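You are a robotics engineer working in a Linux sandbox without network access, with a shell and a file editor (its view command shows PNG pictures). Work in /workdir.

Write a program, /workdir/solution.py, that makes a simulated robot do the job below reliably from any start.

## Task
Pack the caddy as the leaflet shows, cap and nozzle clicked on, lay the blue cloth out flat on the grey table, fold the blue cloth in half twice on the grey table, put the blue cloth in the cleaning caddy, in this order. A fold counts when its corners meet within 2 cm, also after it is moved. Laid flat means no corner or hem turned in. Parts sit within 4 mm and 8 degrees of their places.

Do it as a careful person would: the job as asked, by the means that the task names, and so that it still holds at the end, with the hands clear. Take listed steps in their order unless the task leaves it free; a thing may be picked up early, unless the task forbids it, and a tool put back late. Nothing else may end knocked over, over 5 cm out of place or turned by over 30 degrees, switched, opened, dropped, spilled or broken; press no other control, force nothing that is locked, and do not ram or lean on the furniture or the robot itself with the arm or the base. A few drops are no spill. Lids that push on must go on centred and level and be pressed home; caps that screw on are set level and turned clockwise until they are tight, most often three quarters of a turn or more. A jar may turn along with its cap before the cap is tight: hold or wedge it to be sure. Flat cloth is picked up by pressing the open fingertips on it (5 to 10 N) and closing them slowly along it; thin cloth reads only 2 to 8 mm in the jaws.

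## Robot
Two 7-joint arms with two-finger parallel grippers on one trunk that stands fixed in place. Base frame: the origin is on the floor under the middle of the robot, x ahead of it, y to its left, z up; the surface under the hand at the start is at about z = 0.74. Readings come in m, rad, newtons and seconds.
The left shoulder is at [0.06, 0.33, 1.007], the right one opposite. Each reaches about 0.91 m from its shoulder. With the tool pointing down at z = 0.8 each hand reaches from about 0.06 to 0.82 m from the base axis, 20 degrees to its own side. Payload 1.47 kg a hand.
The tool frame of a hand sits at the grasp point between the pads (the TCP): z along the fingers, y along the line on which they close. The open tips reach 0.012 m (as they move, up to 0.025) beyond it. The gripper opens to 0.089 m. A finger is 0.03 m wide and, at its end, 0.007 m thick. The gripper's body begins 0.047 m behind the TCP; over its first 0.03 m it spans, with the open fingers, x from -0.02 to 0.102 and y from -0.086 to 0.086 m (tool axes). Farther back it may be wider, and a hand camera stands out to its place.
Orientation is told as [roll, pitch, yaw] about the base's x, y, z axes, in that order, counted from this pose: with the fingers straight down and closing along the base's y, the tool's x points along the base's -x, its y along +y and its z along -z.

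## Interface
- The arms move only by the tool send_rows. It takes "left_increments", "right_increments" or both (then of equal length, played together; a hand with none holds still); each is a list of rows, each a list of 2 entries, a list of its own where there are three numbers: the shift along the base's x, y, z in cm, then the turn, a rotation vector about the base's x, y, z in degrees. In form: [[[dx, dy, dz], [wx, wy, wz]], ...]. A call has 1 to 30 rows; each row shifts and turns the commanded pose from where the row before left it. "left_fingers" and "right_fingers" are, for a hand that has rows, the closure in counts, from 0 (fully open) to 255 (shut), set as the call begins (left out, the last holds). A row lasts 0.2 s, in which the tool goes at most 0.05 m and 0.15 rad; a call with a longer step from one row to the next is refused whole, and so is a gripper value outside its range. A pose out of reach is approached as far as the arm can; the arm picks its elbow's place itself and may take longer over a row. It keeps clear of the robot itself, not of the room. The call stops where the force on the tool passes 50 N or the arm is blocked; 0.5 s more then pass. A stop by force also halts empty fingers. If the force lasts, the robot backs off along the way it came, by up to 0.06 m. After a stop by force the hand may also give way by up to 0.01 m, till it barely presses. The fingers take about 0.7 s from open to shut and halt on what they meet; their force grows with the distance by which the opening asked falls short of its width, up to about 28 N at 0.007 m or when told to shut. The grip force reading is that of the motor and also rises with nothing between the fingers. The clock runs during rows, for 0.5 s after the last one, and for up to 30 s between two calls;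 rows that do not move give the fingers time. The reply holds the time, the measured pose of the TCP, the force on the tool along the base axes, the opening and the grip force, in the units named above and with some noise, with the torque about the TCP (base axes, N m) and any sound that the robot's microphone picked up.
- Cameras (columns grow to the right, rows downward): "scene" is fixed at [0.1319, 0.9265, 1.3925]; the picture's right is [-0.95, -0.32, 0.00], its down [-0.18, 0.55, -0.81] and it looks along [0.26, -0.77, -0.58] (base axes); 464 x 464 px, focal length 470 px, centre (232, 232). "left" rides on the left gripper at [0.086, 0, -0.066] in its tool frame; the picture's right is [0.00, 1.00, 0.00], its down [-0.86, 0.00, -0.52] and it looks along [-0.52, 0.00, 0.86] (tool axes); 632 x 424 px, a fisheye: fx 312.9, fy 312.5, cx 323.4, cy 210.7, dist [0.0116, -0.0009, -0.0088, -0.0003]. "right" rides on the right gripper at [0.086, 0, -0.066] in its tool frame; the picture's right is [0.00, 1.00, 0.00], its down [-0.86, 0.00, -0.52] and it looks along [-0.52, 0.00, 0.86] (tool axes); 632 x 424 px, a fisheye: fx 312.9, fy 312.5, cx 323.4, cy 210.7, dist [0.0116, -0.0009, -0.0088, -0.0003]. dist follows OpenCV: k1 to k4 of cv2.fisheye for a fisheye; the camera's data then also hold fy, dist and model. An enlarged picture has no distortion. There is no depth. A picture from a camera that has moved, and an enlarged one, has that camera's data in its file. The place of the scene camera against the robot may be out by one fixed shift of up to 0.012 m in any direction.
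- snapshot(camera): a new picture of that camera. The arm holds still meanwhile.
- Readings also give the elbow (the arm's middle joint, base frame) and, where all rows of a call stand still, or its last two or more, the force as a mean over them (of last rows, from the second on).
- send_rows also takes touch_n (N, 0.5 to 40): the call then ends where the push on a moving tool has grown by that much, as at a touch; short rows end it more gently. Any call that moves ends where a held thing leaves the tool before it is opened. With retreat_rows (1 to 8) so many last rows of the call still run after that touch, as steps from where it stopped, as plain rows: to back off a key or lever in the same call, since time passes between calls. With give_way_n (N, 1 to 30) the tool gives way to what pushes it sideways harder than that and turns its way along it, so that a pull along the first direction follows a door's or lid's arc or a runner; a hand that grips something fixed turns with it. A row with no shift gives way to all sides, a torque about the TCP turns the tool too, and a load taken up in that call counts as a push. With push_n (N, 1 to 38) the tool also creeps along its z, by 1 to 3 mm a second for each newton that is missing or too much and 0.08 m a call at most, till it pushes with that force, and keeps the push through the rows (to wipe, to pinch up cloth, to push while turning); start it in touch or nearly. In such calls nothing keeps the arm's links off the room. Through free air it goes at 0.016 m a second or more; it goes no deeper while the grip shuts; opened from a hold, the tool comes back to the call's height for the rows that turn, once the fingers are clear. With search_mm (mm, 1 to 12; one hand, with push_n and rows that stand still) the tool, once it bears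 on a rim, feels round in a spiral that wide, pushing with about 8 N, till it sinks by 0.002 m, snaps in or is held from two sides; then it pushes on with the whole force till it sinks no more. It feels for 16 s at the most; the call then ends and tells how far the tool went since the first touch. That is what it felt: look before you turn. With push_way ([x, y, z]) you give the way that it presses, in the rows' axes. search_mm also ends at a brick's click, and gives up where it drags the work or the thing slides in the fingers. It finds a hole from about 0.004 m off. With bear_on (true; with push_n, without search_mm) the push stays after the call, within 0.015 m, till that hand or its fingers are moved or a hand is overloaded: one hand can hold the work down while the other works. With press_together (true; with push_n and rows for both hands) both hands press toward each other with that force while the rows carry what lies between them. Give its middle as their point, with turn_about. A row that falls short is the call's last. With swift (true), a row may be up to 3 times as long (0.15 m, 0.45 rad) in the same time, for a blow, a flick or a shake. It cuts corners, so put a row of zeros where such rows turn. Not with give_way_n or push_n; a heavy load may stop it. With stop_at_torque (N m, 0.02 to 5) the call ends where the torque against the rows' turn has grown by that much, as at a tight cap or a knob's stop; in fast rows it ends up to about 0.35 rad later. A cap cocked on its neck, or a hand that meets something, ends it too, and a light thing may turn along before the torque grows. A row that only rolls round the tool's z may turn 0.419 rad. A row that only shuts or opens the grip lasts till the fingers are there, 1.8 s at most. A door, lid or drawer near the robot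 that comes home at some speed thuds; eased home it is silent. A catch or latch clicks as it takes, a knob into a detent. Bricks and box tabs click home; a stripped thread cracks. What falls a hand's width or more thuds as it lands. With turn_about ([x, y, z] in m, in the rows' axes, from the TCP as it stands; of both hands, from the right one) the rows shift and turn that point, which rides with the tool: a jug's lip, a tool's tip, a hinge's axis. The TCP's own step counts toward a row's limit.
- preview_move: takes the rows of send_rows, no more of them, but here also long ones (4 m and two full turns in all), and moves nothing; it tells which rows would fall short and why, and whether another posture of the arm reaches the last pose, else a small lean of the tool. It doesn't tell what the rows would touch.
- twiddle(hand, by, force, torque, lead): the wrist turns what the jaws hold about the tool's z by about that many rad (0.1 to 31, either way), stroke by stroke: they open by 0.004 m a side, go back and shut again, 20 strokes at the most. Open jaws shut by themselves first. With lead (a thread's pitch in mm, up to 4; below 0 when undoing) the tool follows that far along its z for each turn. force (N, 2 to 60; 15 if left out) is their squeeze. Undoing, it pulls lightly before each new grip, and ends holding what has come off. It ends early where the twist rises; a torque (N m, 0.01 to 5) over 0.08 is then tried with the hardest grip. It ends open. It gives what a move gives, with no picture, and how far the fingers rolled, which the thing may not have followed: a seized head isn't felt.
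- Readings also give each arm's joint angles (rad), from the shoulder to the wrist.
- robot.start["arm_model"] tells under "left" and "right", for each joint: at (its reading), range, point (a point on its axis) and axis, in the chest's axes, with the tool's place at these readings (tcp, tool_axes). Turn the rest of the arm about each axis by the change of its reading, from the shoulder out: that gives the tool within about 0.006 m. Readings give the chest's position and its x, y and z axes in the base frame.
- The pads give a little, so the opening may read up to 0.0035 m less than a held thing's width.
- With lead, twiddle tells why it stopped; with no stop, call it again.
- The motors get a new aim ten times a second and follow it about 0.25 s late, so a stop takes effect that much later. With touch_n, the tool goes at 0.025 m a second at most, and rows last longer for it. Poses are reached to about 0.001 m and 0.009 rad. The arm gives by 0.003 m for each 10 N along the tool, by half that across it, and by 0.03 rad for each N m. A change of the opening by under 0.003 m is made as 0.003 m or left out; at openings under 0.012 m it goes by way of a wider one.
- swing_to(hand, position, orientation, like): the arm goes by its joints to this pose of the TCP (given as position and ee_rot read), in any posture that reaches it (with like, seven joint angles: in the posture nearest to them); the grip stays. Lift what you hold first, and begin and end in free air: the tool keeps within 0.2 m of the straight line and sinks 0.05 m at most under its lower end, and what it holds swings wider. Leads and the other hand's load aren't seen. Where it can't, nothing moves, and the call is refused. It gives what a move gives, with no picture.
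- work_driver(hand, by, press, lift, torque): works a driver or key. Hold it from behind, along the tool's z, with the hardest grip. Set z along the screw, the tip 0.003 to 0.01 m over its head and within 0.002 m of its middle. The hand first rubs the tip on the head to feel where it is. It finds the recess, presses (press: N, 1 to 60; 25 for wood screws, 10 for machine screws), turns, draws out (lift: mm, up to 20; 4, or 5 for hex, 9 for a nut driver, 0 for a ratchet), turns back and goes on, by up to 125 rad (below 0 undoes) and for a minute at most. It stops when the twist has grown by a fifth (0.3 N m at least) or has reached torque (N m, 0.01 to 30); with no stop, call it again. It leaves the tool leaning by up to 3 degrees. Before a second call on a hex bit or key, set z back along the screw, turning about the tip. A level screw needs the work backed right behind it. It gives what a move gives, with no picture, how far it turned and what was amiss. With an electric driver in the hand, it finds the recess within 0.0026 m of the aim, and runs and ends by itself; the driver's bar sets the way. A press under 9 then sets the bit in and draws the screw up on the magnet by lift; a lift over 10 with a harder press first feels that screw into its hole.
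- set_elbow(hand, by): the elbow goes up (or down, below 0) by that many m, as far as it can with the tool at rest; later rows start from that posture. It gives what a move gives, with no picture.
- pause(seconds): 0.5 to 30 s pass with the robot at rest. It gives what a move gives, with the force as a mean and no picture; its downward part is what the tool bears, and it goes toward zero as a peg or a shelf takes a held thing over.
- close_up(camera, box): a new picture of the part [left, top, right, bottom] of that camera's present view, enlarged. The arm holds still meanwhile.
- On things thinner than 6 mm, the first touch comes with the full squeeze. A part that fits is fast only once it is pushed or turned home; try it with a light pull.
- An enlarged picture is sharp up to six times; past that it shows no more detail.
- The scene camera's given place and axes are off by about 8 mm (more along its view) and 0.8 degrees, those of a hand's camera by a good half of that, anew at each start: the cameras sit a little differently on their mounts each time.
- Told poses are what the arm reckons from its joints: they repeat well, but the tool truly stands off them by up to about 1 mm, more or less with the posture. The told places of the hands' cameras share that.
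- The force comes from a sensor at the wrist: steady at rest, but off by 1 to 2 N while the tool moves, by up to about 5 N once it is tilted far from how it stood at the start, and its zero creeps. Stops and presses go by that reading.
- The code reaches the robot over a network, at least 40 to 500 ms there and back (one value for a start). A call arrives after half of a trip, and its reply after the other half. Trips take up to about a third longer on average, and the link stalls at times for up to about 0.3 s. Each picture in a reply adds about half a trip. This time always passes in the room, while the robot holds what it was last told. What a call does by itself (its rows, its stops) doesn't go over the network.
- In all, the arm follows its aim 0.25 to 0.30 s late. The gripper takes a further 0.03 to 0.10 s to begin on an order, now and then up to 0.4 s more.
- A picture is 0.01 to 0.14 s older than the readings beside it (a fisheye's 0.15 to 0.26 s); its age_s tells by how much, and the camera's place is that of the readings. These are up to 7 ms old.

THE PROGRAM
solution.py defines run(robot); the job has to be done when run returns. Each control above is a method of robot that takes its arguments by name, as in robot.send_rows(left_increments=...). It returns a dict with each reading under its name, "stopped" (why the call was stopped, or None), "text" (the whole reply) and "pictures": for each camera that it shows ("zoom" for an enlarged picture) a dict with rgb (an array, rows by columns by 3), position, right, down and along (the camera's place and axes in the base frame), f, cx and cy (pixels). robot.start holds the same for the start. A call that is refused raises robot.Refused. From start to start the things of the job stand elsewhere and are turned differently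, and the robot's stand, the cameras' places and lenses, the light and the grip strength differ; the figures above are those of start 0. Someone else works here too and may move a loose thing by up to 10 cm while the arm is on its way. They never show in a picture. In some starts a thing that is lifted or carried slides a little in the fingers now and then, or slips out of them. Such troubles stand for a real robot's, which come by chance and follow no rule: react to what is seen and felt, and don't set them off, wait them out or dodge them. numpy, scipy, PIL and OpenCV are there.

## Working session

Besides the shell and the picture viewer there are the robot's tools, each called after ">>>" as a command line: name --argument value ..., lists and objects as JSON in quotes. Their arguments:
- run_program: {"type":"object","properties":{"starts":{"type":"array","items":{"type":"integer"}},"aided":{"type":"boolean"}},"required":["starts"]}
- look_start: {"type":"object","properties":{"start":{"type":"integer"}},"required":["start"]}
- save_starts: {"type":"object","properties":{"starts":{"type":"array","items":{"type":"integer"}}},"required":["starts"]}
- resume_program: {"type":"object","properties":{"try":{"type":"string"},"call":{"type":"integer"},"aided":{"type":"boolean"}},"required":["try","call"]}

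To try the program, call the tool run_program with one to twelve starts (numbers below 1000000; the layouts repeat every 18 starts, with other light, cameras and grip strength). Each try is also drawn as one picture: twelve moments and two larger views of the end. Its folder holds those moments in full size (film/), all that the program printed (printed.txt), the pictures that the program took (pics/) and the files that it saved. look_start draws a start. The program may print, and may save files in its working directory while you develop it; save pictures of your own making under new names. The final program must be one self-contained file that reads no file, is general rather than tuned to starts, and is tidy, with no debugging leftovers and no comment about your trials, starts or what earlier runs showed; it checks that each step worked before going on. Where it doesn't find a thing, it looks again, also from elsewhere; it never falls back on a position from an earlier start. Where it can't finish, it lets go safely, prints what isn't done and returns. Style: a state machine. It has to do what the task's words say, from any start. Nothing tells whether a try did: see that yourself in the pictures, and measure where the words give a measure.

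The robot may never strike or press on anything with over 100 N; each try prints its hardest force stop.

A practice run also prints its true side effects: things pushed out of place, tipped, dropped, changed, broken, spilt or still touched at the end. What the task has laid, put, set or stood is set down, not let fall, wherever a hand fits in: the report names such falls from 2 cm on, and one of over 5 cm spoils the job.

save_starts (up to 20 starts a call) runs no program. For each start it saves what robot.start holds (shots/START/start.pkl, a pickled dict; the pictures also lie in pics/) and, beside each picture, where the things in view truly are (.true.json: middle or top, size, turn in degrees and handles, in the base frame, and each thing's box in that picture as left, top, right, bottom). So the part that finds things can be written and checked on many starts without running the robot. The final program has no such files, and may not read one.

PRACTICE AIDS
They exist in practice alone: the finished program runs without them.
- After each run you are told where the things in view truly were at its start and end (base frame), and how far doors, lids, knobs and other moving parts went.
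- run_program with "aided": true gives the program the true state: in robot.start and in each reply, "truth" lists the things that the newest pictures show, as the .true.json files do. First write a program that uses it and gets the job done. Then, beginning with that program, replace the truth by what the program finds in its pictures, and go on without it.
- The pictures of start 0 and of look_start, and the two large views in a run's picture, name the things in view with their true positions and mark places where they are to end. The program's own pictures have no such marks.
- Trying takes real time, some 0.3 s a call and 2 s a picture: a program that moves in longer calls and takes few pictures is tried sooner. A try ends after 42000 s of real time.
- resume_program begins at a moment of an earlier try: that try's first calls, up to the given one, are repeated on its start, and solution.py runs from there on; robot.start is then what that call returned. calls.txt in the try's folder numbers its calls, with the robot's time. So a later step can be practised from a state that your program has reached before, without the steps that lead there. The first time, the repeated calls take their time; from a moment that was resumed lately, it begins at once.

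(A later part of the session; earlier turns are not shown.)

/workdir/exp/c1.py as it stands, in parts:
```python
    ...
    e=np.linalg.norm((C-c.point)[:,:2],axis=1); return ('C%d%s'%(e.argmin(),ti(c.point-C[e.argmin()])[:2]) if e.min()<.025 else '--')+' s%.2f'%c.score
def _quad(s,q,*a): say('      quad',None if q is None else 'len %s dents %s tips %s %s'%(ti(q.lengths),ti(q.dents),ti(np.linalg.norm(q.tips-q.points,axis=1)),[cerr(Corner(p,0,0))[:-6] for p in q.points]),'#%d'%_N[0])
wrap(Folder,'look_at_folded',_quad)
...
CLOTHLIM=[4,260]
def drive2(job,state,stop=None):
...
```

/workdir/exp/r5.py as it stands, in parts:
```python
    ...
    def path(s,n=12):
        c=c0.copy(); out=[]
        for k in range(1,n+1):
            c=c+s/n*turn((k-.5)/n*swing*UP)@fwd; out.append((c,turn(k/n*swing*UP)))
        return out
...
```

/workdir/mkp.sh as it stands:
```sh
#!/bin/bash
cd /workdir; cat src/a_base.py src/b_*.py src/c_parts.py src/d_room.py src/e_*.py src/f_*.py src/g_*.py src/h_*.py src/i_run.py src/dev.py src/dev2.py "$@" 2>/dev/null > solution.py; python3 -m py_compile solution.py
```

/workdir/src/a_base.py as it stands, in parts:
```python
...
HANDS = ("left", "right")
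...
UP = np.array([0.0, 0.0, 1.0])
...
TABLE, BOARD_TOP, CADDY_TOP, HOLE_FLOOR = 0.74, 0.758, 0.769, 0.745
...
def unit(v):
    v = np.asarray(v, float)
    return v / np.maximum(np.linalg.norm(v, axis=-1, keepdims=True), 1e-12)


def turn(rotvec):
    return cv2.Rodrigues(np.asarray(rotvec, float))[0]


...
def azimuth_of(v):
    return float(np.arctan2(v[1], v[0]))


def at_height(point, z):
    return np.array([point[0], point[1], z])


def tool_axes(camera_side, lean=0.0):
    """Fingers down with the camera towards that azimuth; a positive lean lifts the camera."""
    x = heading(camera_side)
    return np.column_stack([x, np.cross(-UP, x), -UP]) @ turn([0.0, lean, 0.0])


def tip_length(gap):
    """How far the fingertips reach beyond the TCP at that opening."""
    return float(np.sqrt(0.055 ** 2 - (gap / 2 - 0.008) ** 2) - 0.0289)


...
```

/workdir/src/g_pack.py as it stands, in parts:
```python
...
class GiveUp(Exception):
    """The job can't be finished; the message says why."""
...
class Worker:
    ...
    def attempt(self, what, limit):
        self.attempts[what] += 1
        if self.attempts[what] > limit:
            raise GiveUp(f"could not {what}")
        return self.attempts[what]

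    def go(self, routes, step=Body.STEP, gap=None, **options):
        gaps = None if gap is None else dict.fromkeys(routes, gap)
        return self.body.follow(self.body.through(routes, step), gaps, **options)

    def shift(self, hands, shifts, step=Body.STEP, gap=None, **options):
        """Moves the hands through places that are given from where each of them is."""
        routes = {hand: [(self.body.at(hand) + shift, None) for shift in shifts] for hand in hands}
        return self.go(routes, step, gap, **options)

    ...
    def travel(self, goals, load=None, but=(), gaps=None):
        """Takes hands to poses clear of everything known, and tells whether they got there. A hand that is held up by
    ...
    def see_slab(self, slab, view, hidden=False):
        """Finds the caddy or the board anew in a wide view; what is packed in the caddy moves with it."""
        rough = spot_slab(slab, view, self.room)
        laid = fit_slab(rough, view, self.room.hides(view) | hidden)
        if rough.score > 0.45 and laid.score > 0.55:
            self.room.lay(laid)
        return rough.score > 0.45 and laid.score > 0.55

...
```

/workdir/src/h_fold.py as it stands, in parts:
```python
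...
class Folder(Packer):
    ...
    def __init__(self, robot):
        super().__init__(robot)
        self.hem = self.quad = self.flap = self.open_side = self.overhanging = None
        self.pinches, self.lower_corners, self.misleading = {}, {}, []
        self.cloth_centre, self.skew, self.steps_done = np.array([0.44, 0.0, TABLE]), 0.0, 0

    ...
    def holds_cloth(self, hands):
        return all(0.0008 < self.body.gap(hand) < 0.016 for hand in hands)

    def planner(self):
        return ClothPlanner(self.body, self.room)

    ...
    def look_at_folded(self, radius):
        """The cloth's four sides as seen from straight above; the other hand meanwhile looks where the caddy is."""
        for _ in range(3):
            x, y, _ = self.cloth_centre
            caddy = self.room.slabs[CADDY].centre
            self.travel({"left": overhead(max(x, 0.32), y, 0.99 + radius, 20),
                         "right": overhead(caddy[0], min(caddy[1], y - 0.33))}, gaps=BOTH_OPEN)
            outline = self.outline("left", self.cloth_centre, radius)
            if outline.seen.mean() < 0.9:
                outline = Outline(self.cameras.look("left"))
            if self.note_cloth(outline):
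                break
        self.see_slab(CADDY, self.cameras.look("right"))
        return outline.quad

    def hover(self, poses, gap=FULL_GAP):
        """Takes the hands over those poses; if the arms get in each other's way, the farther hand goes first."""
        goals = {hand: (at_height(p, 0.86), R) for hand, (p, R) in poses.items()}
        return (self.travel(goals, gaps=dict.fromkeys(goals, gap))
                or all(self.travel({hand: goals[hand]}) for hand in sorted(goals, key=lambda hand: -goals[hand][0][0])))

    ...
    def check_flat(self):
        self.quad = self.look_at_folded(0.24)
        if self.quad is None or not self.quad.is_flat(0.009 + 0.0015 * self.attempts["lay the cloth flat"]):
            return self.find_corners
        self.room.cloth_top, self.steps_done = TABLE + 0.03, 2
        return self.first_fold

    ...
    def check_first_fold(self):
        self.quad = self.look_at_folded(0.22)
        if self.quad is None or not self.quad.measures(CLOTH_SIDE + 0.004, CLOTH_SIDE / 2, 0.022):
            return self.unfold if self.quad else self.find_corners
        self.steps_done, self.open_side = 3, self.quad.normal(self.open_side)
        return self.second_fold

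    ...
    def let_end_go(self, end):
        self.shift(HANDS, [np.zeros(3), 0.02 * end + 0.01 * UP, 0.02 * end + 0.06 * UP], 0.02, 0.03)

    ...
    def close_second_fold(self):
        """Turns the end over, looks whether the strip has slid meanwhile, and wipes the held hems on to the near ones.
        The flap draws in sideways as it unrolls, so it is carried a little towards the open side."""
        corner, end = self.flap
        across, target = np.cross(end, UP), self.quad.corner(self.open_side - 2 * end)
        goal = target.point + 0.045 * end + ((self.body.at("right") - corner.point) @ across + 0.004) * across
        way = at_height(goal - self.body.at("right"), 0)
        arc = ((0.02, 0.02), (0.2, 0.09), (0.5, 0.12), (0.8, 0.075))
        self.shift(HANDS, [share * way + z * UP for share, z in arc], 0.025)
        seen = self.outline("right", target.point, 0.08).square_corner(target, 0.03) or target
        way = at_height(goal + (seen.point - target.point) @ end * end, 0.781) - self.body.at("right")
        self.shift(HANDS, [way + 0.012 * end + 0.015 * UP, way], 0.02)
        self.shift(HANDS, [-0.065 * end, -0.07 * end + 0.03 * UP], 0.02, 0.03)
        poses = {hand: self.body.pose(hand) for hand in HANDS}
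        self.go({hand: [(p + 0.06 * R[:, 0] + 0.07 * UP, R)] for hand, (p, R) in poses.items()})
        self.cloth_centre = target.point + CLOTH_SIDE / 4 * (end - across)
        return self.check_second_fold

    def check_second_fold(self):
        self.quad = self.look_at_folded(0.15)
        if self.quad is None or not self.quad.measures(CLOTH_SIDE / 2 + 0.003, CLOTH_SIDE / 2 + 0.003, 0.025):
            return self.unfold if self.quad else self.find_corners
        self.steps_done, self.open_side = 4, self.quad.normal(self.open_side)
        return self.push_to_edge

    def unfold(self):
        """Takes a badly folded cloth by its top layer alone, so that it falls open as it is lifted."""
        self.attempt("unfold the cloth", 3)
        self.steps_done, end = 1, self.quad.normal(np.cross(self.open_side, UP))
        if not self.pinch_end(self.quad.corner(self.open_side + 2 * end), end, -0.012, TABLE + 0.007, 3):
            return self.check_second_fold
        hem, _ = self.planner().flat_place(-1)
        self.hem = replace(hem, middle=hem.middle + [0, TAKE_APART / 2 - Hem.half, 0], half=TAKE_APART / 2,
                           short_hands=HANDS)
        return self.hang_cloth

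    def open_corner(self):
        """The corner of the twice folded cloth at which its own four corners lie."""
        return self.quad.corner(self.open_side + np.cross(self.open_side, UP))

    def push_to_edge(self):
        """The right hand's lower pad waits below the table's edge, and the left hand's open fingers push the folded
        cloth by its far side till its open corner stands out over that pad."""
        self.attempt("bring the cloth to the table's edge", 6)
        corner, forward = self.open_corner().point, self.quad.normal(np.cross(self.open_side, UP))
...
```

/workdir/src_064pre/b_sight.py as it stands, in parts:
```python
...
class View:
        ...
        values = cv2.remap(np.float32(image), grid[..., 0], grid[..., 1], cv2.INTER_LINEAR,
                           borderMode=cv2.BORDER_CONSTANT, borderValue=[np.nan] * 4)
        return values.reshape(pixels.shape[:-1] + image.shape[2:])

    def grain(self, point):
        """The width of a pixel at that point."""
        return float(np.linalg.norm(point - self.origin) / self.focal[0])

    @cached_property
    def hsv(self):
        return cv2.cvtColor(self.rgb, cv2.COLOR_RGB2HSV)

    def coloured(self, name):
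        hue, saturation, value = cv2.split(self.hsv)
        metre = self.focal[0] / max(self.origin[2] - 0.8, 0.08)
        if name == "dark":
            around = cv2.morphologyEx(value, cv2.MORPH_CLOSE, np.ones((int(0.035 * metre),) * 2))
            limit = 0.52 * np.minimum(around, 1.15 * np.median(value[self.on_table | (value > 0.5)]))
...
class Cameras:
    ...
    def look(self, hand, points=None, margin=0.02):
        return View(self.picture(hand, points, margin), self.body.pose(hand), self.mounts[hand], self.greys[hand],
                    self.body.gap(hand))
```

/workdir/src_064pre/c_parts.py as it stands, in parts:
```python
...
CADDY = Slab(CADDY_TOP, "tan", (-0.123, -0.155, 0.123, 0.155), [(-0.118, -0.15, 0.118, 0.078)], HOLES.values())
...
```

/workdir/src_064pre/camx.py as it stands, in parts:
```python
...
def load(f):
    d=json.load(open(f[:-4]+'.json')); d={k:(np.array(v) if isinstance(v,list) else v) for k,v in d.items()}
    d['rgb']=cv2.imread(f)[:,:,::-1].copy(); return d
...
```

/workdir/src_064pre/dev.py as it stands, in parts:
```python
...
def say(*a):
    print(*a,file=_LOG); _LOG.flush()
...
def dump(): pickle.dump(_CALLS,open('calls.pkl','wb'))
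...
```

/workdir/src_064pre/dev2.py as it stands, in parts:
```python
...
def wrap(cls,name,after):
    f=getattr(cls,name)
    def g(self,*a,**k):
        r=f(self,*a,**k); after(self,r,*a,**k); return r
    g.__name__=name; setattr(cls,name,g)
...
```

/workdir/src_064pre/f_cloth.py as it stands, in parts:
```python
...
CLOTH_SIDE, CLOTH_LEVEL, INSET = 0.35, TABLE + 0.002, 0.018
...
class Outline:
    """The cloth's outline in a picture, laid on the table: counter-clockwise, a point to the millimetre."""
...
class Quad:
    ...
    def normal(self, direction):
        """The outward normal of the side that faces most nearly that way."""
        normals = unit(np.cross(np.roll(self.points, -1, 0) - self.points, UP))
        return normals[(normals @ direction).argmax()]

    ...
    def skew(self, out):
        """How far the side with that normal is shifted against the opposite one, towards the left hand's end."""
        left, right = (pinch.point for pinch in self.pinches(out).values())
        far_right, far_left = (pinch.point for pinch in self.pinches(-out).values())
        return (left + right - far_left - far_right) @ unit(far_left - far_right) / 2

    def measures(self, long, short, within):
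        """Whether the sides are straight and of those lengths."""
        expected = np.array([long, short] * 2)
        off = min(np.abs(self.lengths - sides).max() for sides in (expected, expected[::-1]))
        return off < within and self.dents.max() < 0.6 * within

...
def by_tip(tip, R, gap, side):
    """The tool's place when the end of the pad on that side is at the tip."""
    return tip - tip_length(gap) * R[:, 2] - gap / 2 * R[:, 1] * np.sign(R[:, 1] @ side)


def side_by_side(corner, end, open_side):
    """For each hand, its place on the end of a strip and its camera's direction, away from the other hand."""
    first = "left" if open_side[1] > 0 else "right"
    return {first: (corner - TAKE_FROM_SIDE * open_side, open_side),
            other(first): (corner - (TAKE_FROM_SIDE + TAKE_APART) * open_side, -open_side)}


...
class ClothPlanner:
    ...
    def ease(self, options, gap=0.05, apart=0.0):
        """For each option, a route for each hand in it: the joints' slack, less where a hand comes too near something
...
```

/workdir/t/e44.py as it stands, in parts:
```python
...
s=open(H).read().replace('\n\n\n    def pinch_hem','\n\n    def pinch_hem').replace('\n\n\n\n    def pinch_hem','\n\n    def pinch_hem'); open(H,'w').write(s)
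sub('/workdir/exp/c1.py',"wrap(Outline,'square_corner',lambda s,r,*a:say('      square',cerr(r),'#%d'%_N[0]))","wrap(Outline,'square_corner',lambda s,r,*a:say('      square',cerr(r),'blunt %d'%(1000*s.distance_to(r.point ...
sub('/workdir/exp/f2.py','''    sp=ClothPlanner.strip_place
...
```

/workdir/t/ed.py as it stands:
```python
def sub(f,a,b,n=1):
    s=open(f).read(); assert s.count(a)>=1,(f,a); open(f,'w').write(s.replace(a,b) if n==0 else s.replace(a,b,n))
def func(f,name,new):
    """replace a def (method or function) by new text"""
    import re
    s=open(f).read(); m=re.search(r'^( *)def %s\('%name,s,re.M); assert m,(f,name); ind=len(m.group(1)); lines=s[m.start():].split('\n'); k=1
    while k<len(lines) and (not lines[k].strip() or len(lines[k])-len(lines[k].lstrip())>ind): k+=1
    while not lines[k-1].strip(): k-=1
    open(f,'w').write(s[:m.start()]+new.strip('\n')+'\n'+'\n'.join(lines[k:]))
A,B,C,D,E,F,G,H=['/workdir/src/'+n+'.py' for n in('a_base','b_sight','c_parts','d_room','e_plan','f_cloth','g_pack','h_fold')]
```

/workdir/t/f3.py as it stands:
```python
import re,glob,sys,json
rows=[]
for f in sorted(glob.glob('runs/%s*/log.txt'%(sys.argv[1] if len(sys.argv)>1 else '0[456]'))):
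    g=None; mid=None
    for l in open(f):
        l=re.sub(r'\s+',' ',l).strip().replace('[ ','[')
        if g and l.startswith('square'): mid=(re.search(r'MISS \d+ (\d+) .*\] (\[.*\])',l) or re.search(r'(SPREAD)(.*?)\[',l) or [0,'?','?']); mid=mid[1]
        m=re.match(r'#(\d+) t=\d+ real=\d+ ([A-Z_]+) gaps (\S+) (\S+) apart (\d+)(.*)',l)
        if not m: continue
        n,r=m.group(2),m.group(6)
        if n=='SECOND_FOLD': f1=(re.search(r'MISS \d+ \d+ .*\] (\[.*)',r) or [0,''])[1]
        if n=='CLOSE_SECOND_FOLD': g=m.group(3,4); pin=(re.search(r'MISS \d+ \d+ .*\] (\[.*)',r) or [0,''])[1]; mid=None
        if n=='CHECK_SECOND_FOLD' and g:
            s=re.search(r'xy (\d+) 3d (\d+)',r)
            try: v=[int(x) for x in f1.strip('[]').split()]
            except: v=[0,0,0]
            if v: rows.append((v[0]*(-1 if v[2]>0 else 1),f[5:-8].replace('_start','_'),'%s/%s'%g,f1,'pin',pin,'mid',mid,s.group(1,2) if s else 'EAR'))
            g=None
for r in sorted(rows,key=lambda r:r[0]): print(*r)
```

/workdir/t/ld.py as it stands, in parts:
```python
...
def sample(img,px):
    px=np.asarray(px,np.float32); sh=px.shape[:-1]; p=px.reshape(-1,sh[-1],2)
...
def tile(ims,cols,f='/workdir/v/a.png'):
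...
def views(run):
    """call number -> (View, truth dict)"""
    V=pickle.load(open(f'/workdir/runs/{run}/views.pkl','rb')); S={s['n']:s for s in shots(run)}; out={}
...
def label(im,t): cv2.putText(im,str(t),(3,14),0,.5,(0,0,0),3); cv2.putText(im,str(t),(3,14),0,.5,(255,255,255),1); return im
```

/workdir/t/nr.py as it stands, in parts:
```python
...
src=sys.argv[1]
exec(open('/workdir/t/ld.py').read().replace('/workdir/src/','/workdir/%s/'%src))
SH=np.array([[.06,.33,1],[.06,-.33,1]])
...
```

```bash
cd /workdir && cat > t/de1.py <<'E'
exec(open('/workdir/t/ld.py').read())
import re
out=[]
for f in sorted(glob.glob('runs/0[4-7]*/log.txt')):
    run=f.split('/')[1]
    if not os.path.exists(f'runs/{run}/views.pkl') or not glob.glob(f'runs/{run}/pics/*'): continue
    L=open(f).read().split('\n'); ns=[]
    for i,l in enumerate(L):
        if 'CHECK_SECOND_FOLD' in l:
            for m in L[i+1:i+8]:
                if m.strip().startswith('quad') and 'None' not in m: ns.append((int(l.split()[0][1:]),int(m.split('#')[-1]))); break
    if not ns: continue
    try: V=views(run)
    except Exception as e: print(run,e); continue
    for a,b in ns[:2]:
        c=[n for n in V if a<n<=b and V[n][0].hand=='left']
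        if not c: continue
        v,T=V[c[-1]]; o=Outline(v); q=o.quad
        if q is None or 'blue cloth' not in T or not q.measures(.178,.178,.025): continue
        C=np.array(T['blue cloth']['own_corners']); sp=max(np.linalg.norm(p-r) for p in C for r in C); xy=max(np.linalg.norm((p-r)[:2]) for p in C for r in C)
        i=np.linalg.norm(q.points-C.mean(0),axis=1).argmin(); P=np.roll(q.points,-i,0); e1=unit(P[1]-P[0]); e2=np.cross(UP,e1)
        g=np.arange(-.02,.2,.0007); G_=P[0]+g[:,None,None]*e2+g[None,:,None]*e1+[0,0,.004]
        im=v.sample(v.rgb,G_); Cc=(C-P[0])@np.array([e1,e2]).T
        out.append(dict(run=run,n=c[-1],im=im,sp=sp,xy=xy,C=Cc,z=C[:,2],top=T['blue cloth']['top_z'],grain=v.grain(q.centre)))
pickle.dump(out,open('t/de.pkl','wb')); print(len(out),np.round([o['grain']*1000 for o in out[:5]],2))
E
python3 t/de1.py; cat > t/de2.py <<'E'
exec(open('/workdir/t/ld.py').read())
O=sorted(pickle.load(open('t/de.pkl','rb')),key=lambda o:-o['sp']); ims=[]
a,b=int(sys.argv[1]),int(sys.argv[2])
for o in O[a:b]:
    s=np.nan_to_num(o['im'][...,2]); m=np.median(s[60:250,60:250]); im=cv2.cvtColor(np.uint8(np.clip(128+(s/m-1)*330,0,255)),cv2.COLOR_GRAY2BGR)
    for i,c in enumerate(o['C']): cv2.circle(im,tuple(np.int32((c+.02)/.0007)),3,(0,0,255),-1)
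    ims.append(label(cv2.resize(im,(260,260),interpolation=cv2.INTER_AREA),'%s:%d %d/%d t%d'%(o['run'].replace('_start','_')[1:],o['n'],1000*o['xy'],1000*o['sp'],1000*(o['top']-.74))))
tile(ims,6)
E
python3 t/de2.py 0 24
```

```text
043_start3 'left_position'
044_start3 'left_position'
104 [0.53 0.53 0.54 0.53 0.54]
```

View /workdir/v/a.png

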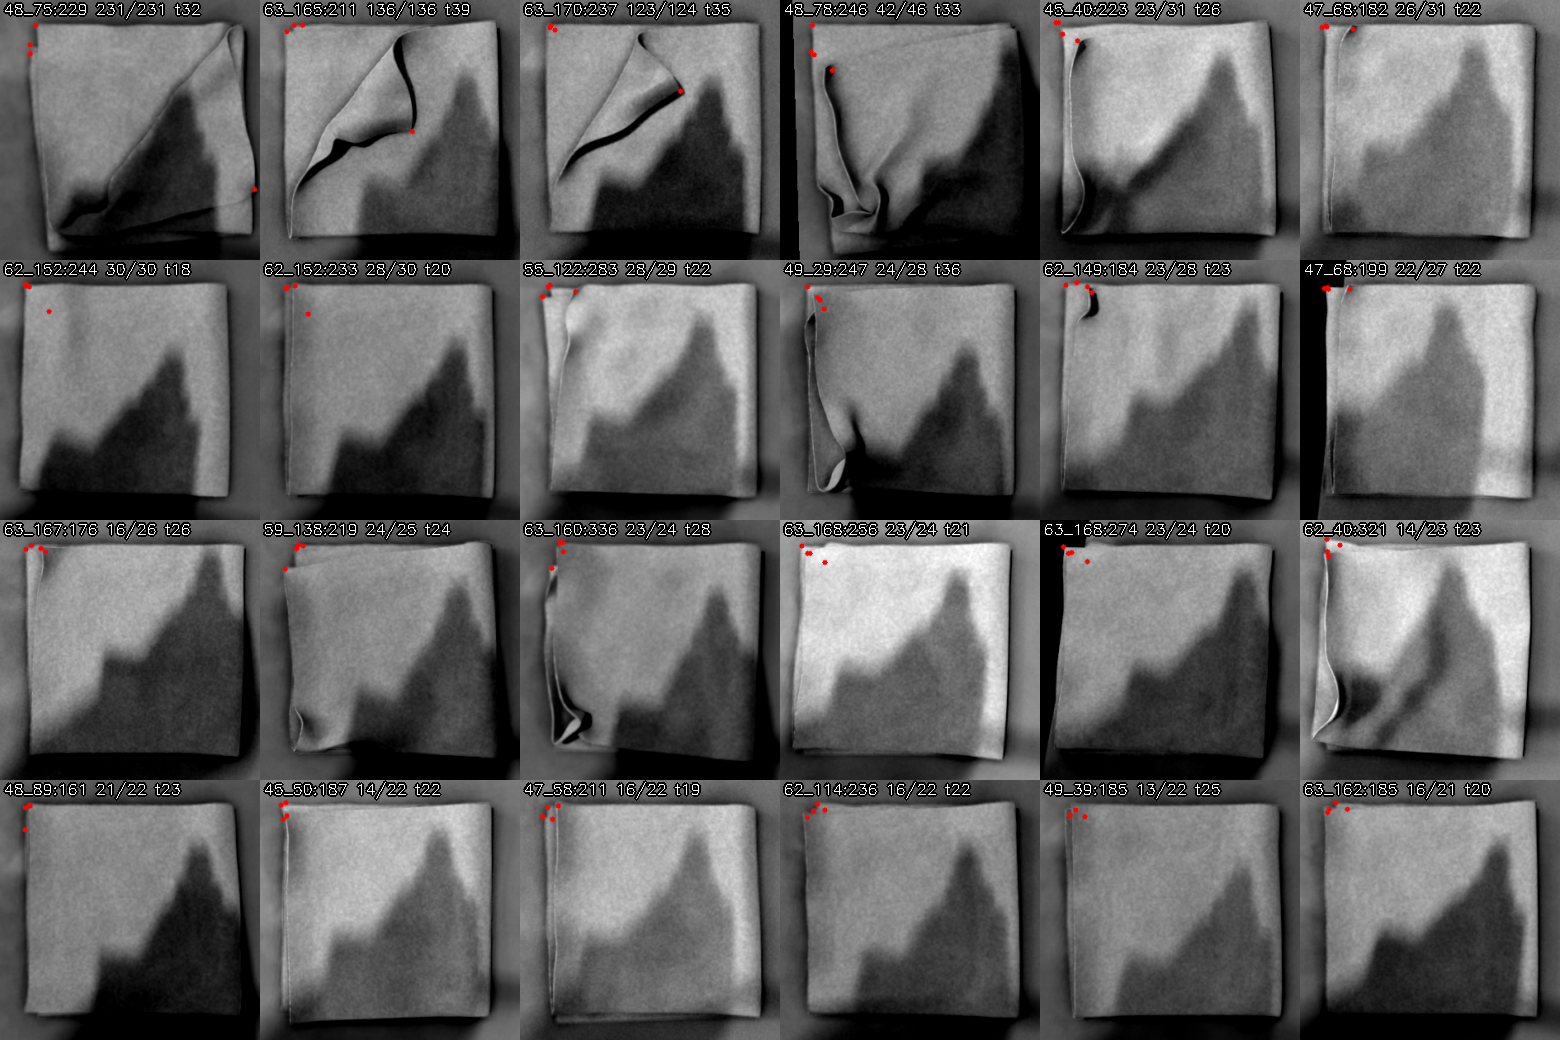

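```bash
cd /workdir && cat > t/de3.py <<'E'
exec(open('/workdir/t/ld.py').read())
O=sorted(pickle.load(open('t/de.pkl','rb')),key=lambda o:-o['sp']); R=[]
for o in O:
    s=np.nan_to_num(o['im'][...,2]); s=cv2.resize(s,None,fx=.7,fy=.7,interpolation=cv2.INTER_AREA)  # 1 mm
    s=np.log(np.maximum(cv2.GaussianBlur(s,(0,0),.7),.02))
    row=[]
    for k in (7,11):
        bh=cv2.morphologyEx(s,cv2.MORPH_BLACKHAT,cv2.getStructuringElement(cv2.MORPH_ELLIPSE,(k,k)))
        inner=bh[50:165,50:165]
        row+=[int((inner>t).sum()) for t in (.1,.15,.25)]
    R.append((row,o['run'],o['n'],int(1000*o['sp'])))
for r in sorted(R,key=lambda r:-r[0][1])[:14]: print(*r)
E
python3 t/de3.py
```

```text
[549, 457, 310, 1042, 717, 532] 063_start165 211 136
[506, 392, 177, 950, 680, 561] 063_start170 237 124
[276, 126, 5, 581, 453, 203] 048_start78 246 46
[132, 93, 31, 232, 175, 95] 049_start29 247 28
[7, 2, 0, 37, 24, 6] 063_start160 336 24
[0, 0, 0, 15, 0, 0] 048_start75 229 231
[0, 0, 0, 0, 0, 0] 045_start40 223 31
[0, 0, 0, 0, 0, 0] 047_start68 182 31
[0, 0, 0, 0, 0, 0] 062_start152 244 30
[0, 0, 0, 0, 0, 0] 062_start152 233 30
[0, 0, 0, 0, 0, 0] 055_start122 283 29
[0, 0, 0, 0, 0, 0] 062_start149 184 28
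[0, 0, 0, 0, 0, 0] 047_start68 199 27
[0, 0, 0, 0, 0, 0] 063_start167 176 26
```

```bash
cd /workdir && for s in 165 170 167 166; do grep -A12 " SECOND_FOLD" runs/063_start$s/log.txt | grep -v "slab\|STOP" | cut -c1-230 | head -7; done; python3 t/f3.py 0[56] | awk '{print}' | cut -c1-110 | tail -45
```

```text
#197 t=411 real=665 SECOND_FOLD gaps 88.8 88.8 apart 483 open 0.52 top 19 MISS 10 10 [ 5 -8 -5] [ 5 -9 -2]
      holds [('l', 7.1, 0.7664), ('r', 13.2, 0.7658)]
#204 t=425 real=701 CLOSE_SECOND_FOLD gaps 7.1 13.2 apart 126 open 0.47 top 23 MISS 5 17 [ 5 -2 -1] [ -1  -1 -17]
      square C0[-10  -5] s-1.73 blunt 9 90 MISS 6 127 [ 6 -3 -1] [ 62  76 -82] #206
#209 t=433 real=738 CHECK_SECOND_FOLD gaps 30.4 30.4 apart 246 open 0.27 top 39 MISS 7 136 [ 7 -1 -1] [115  74  -2]
      quad len [184 181 183 179] dents [1 3 5 2] tips [3 5 6 3] ['--', '--', 'C1[-3 -7]', '--'] #212
#212 t=439 real=745 PUSH_TO_EDGE gaps 88.8 88.3 apart 506 open 0.27 top 39 MISS 7 136 [ 7 -1 -1] [115  74  -2]
#223 t=504 real=686 SECOND_FOLD gaps 88.7 88.5 apart 381 open 0.51 top 8 MISS 4 7 [ 4  1 -1] [ 7 -1 -1]
      holds [('l', 8.5, 0.7666), ('r', 12.7, 0.7671)]
#230 t=518 real=724 CLOSE_SECOND_FOLD gaps 8.5 12.7 apart 126 open 0.47 top 22 MISS 4 16 [ 4  1 -1] [ -2  -1 -16]
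      square C0[-4  3] s-0.09 blunt 3 89 MISS 4 119 [ 4  1 -1] [ 73  56 -76] #232
#235 t=526 real=765 CHECK_SECOND_FOLD gaps 29.5 29.5 apart 247 open 0.27 top 35 MISS 5 122 [ 4  3 -2] [118  33   8]
      quad len [182 176 184 178] dents [0 2 0 2] tips [3 2 3 1] ['--', '--', 'C0[-6 -1]', '--'] #238
#238 t=532 real=772 PUSH_TO_EDGE gaps 88.7 88.5 apart 402 open 0.27 top 35 MISS 5 122 [ 4  3 -2] [118  33   8]
#162 t=343 real=532 SECOND_FOLD gaps 88.8 88.8 apart 378 open 0.52 top 8 MISS 8 6 [ 8  0 -1] [ 5 -4 -2]
      holds [('l', 8.0, 0.7664), ('r', 13.2, 0.7679)]
#169 t=359 real=566 CLOSE_SECOND_FOLD gaps 8.0 13.2 apart 125 open 0.47 top 21 MISS 8 14 [ 8  1 -1] [ -2  -2 -14]
      square C0[-3  2] s-0.07 blunt 3 91 MISS 8 35 [ 8  1 -1] [ 13  -2 -33] #171
#174 t=368 real=601 CHECK_SECOND_FOLD gaps 29.6 30.0 apart 247 open 0.27 top 26 SPREAD xy 16 3d 26 [[-4, -2, 2], [-8, 2, 6], [9, 2, 25], [4, -1, 0]] at [288 -24 741]
      quad len [180 178 188 179] dents [0 1 3 2] tips [3 1 4 2] ['--', '--', 'C1[-3 -4]', '--'] #177
#177 t=374 real=609 PUSH_TO_EDGE gaps 88.8 88.4 apart 395 open 0.27 top 26 SPREAD xy 16 3d 26 [[-4, -2, 2], [-8, 2, 6], [9, 2, 25], [4, -1, 0]] at [288 -24 741]
#215 t=500 real=792 SECOND_FOLD gaps 88.8 88.4 apart 379 open 0.51 top 8 MISS 4 2 [ 3 -3 -1] [ 0  2 -2]
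      holds [('l', 7.2, 0.7659), ('r', 14.0, 0.7665)]
#222 t=516 real=836 CLOSE_SECOND_FOLD gaps 7.2 14.0 apart 125 open 0.46 top 22 MISS 4 7 [ 3 -3 -1] [-1  2 -7]
      square C0[-6 -3] s-0.58 blunt 6 89 MISS 4 6 [ 3 -3 -1] [ 0  2 -6] #224
#227 t=525 real=877 CHECK_SECOND_FOLD gaps 30.0 30.0 apart 247 open 0.27 top 19 SPREAD xy 8 3d 9 [[-1, 5, 1], [-4, -3, 4], [2, -3, 5], [2, 2, 0]] at [263  24 741]
      quad len [180 185 183 180] dents [5 2 2 1] tips [3 7 3 3] ['--', '--', 'C1[-4 -2]', '--'] #230
#230 t=531 real=884 PUSH_TO_EDGE gaps 88.8 88.8 apart 391 open 0.27 top 19 SPREAD xy 8 3d 9 [[-1, 5, 1], [-4, -3, 4], [2, -3, 5], [2, 2, 0]] at [263  24 741]
-2 063_160 4.8/4.8 [2 3 2] pin [2 2 2] mid 3 ('23', '24')
-1 055_116 7.9/6.4 [-1 -1 -1] pin [-1 -1 -4] mid 5 ('5', '11')
-1 055_122 6.1/3.8 [1 0 2] pin [1 -1 33] mid 33 ('28', '29')
-1 062_114 7.9/6.8 [-1 -3 -2] pin [0 -2 -6] mid 6 ('9', '16')
-1 062_40 7.1/8.4 [-1 -4 -2] pin [-1 -1 -5] mid 4 ('8', '15')
0 062_152 8.1/6.7 [0 -2 -2] pin [-1 -3 -5] mid 5 ('28', '30')
0 063_166 7.2/14.0 [0 2 -2] pin [-1 2 -7] mid 6 ('8', '9')
1 059_138 5.8/7.2 [1 -2 -2] pin [1 5 -5] mid 8 ('24', '25')
1 059_143 6.7/8.5 [1 -7 -2] pin [-1 -8 -6] mid 10 ('8', '14')
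1 062_114 7.9/4.0 [1 -7 -6] pin [-4 -7 -33] mid 34 ('16', '22')
2 055_115 7.6/8.0 [2 -3 -2] pin [-1 -1 -5] mid 6 ('7', '13')
2 059_123 7.5/6.1 [2 -2 -2] pin [0 1 -5] mid 6 ('6', '16')
2 059_140 4.9/4.2 [2 -2 -3] pin [1 3 -6] mid 6 ('28', '28')
3 055_120 8.6/8.2 [3 -3 -2] pin [0 -1 -6] mid 7 ('14', '17')
3 059_131 8.1/7.5 [3 -6 -2] pin [0 -5 -5] mid 7 ('19', '21')
3 062_138 6.5/6.1 [3 0 -2] pin [-1 -1 -5] mid 6 ('5', '14')
3 062_145 8.4/6.7 [3 -5 -2] pin [0 -4 -6] mid 6 ('15', '18')
3 063_164 6.8/6.0 [3 -8 -2] pin [-1 -8 -6] mid 10 ('12', '18')
4 059_142 9.1/6.5 [4 -7 -2] pin [-2 -7 -6] mid 8 ('5', '14')
4 063_161 7.9/6.8 [4 -10 -2] pin [-1 -6 -5] mid 8 ('5', '15')
4 063_169 7.6/7.3 [4 -7 -2] pin [-1 -5 -4] mid 7 ('9', '14')
5 055_113 8.0/8.4 [5 -3 -2] pin [-1 -4 -5] mid 8 ('10', '14')
5 062_147 8.1/6.8 [5 -2 -2] pin [-1 0 -5] mid 7 ('10', '17')
5 062_149 8.0/13.2 [5 -3 -2] pin [-3 -3 -14] mid 33 ('23', '28')
5 062_159 6.8/3.2 [5 -5 -2] pin [-2 -5 -32] mid 32 ('12', '16')
5 063_163 7.1/5.9 [5 -2 -2] pin [-1 -4 -5] mid 7 ('11', '15')
5 063_165 7.1/13.2 [5 -9 -2] pin [-1 -1 -17] mid 127 EAR
5 063_167 8.0/13.2 [5 -4 -2] pin [-2 -2 -14] mid 35 ('16', '26')
5 063_171 9.9/5.4 [5 -6 -2] pin [-3 -8 -32] mid 33 ('9', '18')
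6 055_101 8.5/7.9 [6 -4 -2] pin [-2 -3 -14] mid 15 ('11', '20')
6 055_117 7.2/10.3 [6 -6 -2] pin [-3 -6 -15] mid 18 ('7', '13')
6 055_118 7.7/13.2 [6 -4 -2] pin [-3 -2 -19] mid 30 ('16', '20')
6 055_121 6.6/7.4 [6 -3 -2] pin [0 -4 -5] mid 6 ('12', '17')
6 059_137 7.7/13.3 [6 -4 -2] pin [-3 -5 -19] mid 30 ('10', '14')
6 062_122 6.7/3.5 [6 -4 -2] pin [-3 -8 -35] mid 36 ('10', '16')
6 062_154 8.2/11.9 [6 -5 -1] pin [-3 -3 -13] mid 15 ('8', '14')
6 063_168 6.4/4.8 [6 -14 -3] pin [4 -1 -4] mid 111 ('23', '24')
7 055_112 8.1/5.6 [-7 4 1] pin [-7 3 1] mid 8 ('13', '20')
7 055_114 7.7/13.6 [7 -6 -2] pin [-3 -5 -17] mid 27 ('8', '14')
7 062_156 8.5/5.4 [7 -4 -2] pin [-2 -6 -33] mid 32 ('14', '17')
7 063_170 8.5/12.7 [7 -1 -1] pin [-2 -1 -16] mid 119 EAR
8 059_135 8.4/6.8 [8 -6 -2] pin [-1 -7 -30] mid 32 ('14', '21')
8 063_162 6.6/3.1 [8 -5 -2] pin [-2 -7 -32] mid 31 ('16', '21')
9 055_119 7.1/6.0 [9 -5 -2] pin [-2 -9 -33] mid 34 ('13', '18')
10 059_144 7.3/3.9 [10 -7 -2] pin [-2 -8 -30] mid 31 ('12', '19')
```

```bash
cd /workdir && python3 - <<'E'
exec(open('t/ed.py').read())
sub(F,'''    @cached_property
    def quad(self):''','''    def hems_within(self):
        """Points on the thin dark lines that raised hems draw well inside the four sides."""
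        u, v = (np.linspace(0, 1, 180)[:, None] * side for side in self.quad.points[[1, 3]] - self.quad.points[0])
        points = self.quad.points[0] + u[:, None] + v + 0.004 * UP
        shade = np.log(np.fmax(self.view.sample(cv2.GaussianBlur(self.view.rgb[..., 2], (0, 0), 1.5), points), 0.02))
        lines = cv2.morphologyEx(shade, cv2.MORPH_BLACKHAT, cv2.getStructuringElement(cv2.MORPH_ELLIPSE, (11, 11)))
        return points[30:-30, 30:-30][lines[30:-30, 30:-30] > 0.1]

    @cached_property
    def quad(self):''')
sub(H,'''        self.see_slab(CADDY, self.cameras.look("right"))
        return outline.quad
''','''        self.see_slab(CADDY, self.cameras.look("right"))
        self.quad = outline.quad
        return outline
''')
sub(H,'''"""The cloth's four sides as seen from straight above; the other hand meanwhile looks where the caddy is."""''','''"""Notes the cloth's four sides as seen from straight above, and gives its outline; the other hand meanwhile
        looks where the caddy is."""''')
sub(H,'self.quad = self.look_at_folded(0.24)','self.look_at_folded(0.24)')
sub(H,'self.quad = self.look_at_folded(0.22)','self.look_at_folded(0.22)')
func(H,'check_second_fold','''
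    def check_second_fold(self):
        outline = self.look_at_folded(0.15)
        if self.quad is None or not self.quad.measures(CLOTH_SIDE / 2 + 0.003, CLOTH_SIDE / 2 + 0.003, 0.025):
            return self.unfold if self.quad else self.find_corners
        self.open_side, hems = self.quad.normal(self.open_side), outline.hems_within()
        if len(hems) > 300:
            self.ear = hems[(hems @ self.open_corner().outward).argmin()]
            return self.wipe_ear if self.attempts["wipe a corner back"] < 2 * (self.attempts["unfold the cloth"] + 1) else self.unfold
        self.steps_done = 4
        return self.push_to_edge

    def wipe_ear(self):
        """Draws the shut fingertips over the top layer's corner, which lies turned back, and rolls it out again."""
        self.attempt("wipe a corner back", 8)
        corner = self.open_corner().point
        way = unit(at_height(corner - self.ear, 0))
        stations = [(self.ear - 0.025 * way, 0.05), (self.ear - 0.025 * way, 0.014), (self.ear, 0.009),
                    (corner + 0.02 * way, 0.009), (corner + 0.03 * way, 0.06)]
        options = [[(at_height(place, TABLE + z + tip_length(0)), tool_axes(azimuth_of(way) + side * np.pi / 2))
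                    for place, z in stations] for side in (1, -1)]
        route = options[self.planner().ease([{"left": route} for route in options], 0).argmax()]
        if self.travel({"left": route[0]}, gaps={"left": 0}):
            self.go({"left": route}, 0.012)
        return self.check_second_fold
''')
sub(H,'self.hem = self.quad = self.flap = self.open_side = self.overhanging = None','self.hem = self.quad = self.flap = self.ear = self.open_side = self.overhanging = None')
sub('/workdir/exp/c1.py',"def _quad(s,q,*a): say(","def _quad(s,o,*a): q=s.quad; say(")
E
cat > exp/de.py <<'E'
wrap(ClothPlanner,'side_to_lift',lambda s,r,q,*a:say('      lift side %d skew %d'%(np.degrees(azimuth_of(r)),1000*q.skew(r))))
wrap(Outline,'hems_within',lambda s,r:say('      hems',len(r)))
class Ear(ClothOnly):
    def pinch_end(self, corner, end, beyond, level, force):
        gap, lean = 0.048, turn(np.radians(4) * np.cross(UP, end))
        across = np.cross(end, UP) * np.sign(np.cross(end, UP) @ self.open_side)
        tips = {hand: (at_height(place + beyond * end, level), lean @ tool_axes(azimuth_of(camera)))
                for hand, (place, camera) in side_by_side(corner.point, end, across).items()}
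        tips['right']=(tips['right'][0]-0.017*end,tips['right'][1])
        poses = {hand: (by_tip(tip, R, gap, end), R) for hand, (tip, R) in tips.items()}
        self.hover({hand: (p + (0.02 if hand == "right" else 0.1) * R[:, 0], R) for hand, (p, R) in poses.items()})
        sinking = {hand: [(p + z * UP, R) for z in (0.07, 0.012, 0.003)] for hand, (p, R) in poses.items()}
        self.go(sinking, 0.025, gap)
        self.go({hand: [(p - 0.001 * UP, R)] * 3 for hand, (p, R) in poses.items()}, push_n=4)
        for share in (2 / 3, 1 / 3):
            self.shift(HANDS, [-gap / 6 * end], gap=share * gap, push_n=4)
        self.shift(HANDS, [-0.005 * end + 0.001 * UP] * 2, gap=0)
        return self.holds_cloth(HANDS) or self.let_end_go(end)
    def unfold(self): raise GiveUp('unfold')
    def push_to_edge(self): return None
def experiment(robot):
    CLOTHLIM[:]=[4,300]
    j=Ear(robot); drive2(j,j.look_round)
E
cat > t/de4.py <<'E'
exec(open('/workdir/t/ld.py').read())
for run,n in (('063_start165',211),('063_start170',237),('048_start75',229),('048_start78',246),('049_start29',247),('063_start160',336),('045_start40',223),('062_start40',321),('063_start167',176)):
    v,T=views(run)[n]; o=Outline(v); h=o.hems_within(); C=np.array(T['blue cloth']['own_corners']); m=np.median(C,0); c=o.quad.corner(unit(m-o.quad.centre)); far=C[np.linalg.norm(C-m,axis=1).argmax()]
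    print(run,len(h),np.round(1000*(h[(h@c.outward).argmin()]-far)) if len(h) else '')
E
python3 t/de4.py; ./mkp.sh exp/c1.py exp/de.py
```

```text
063_start165 1015 [ 0. -4.  1.]
063_start170 911 [  3.   1. -16.]
048_start75 185 [-123.   37.   -5.]
048_start78 467 [ 86. 109. -18.]
049_start29 204 [ 65. 135.   4.]
063_start160 8 [ 36. 122.  -3.]
045_start40 0 
062_start40 0 
063_start167 0 
```

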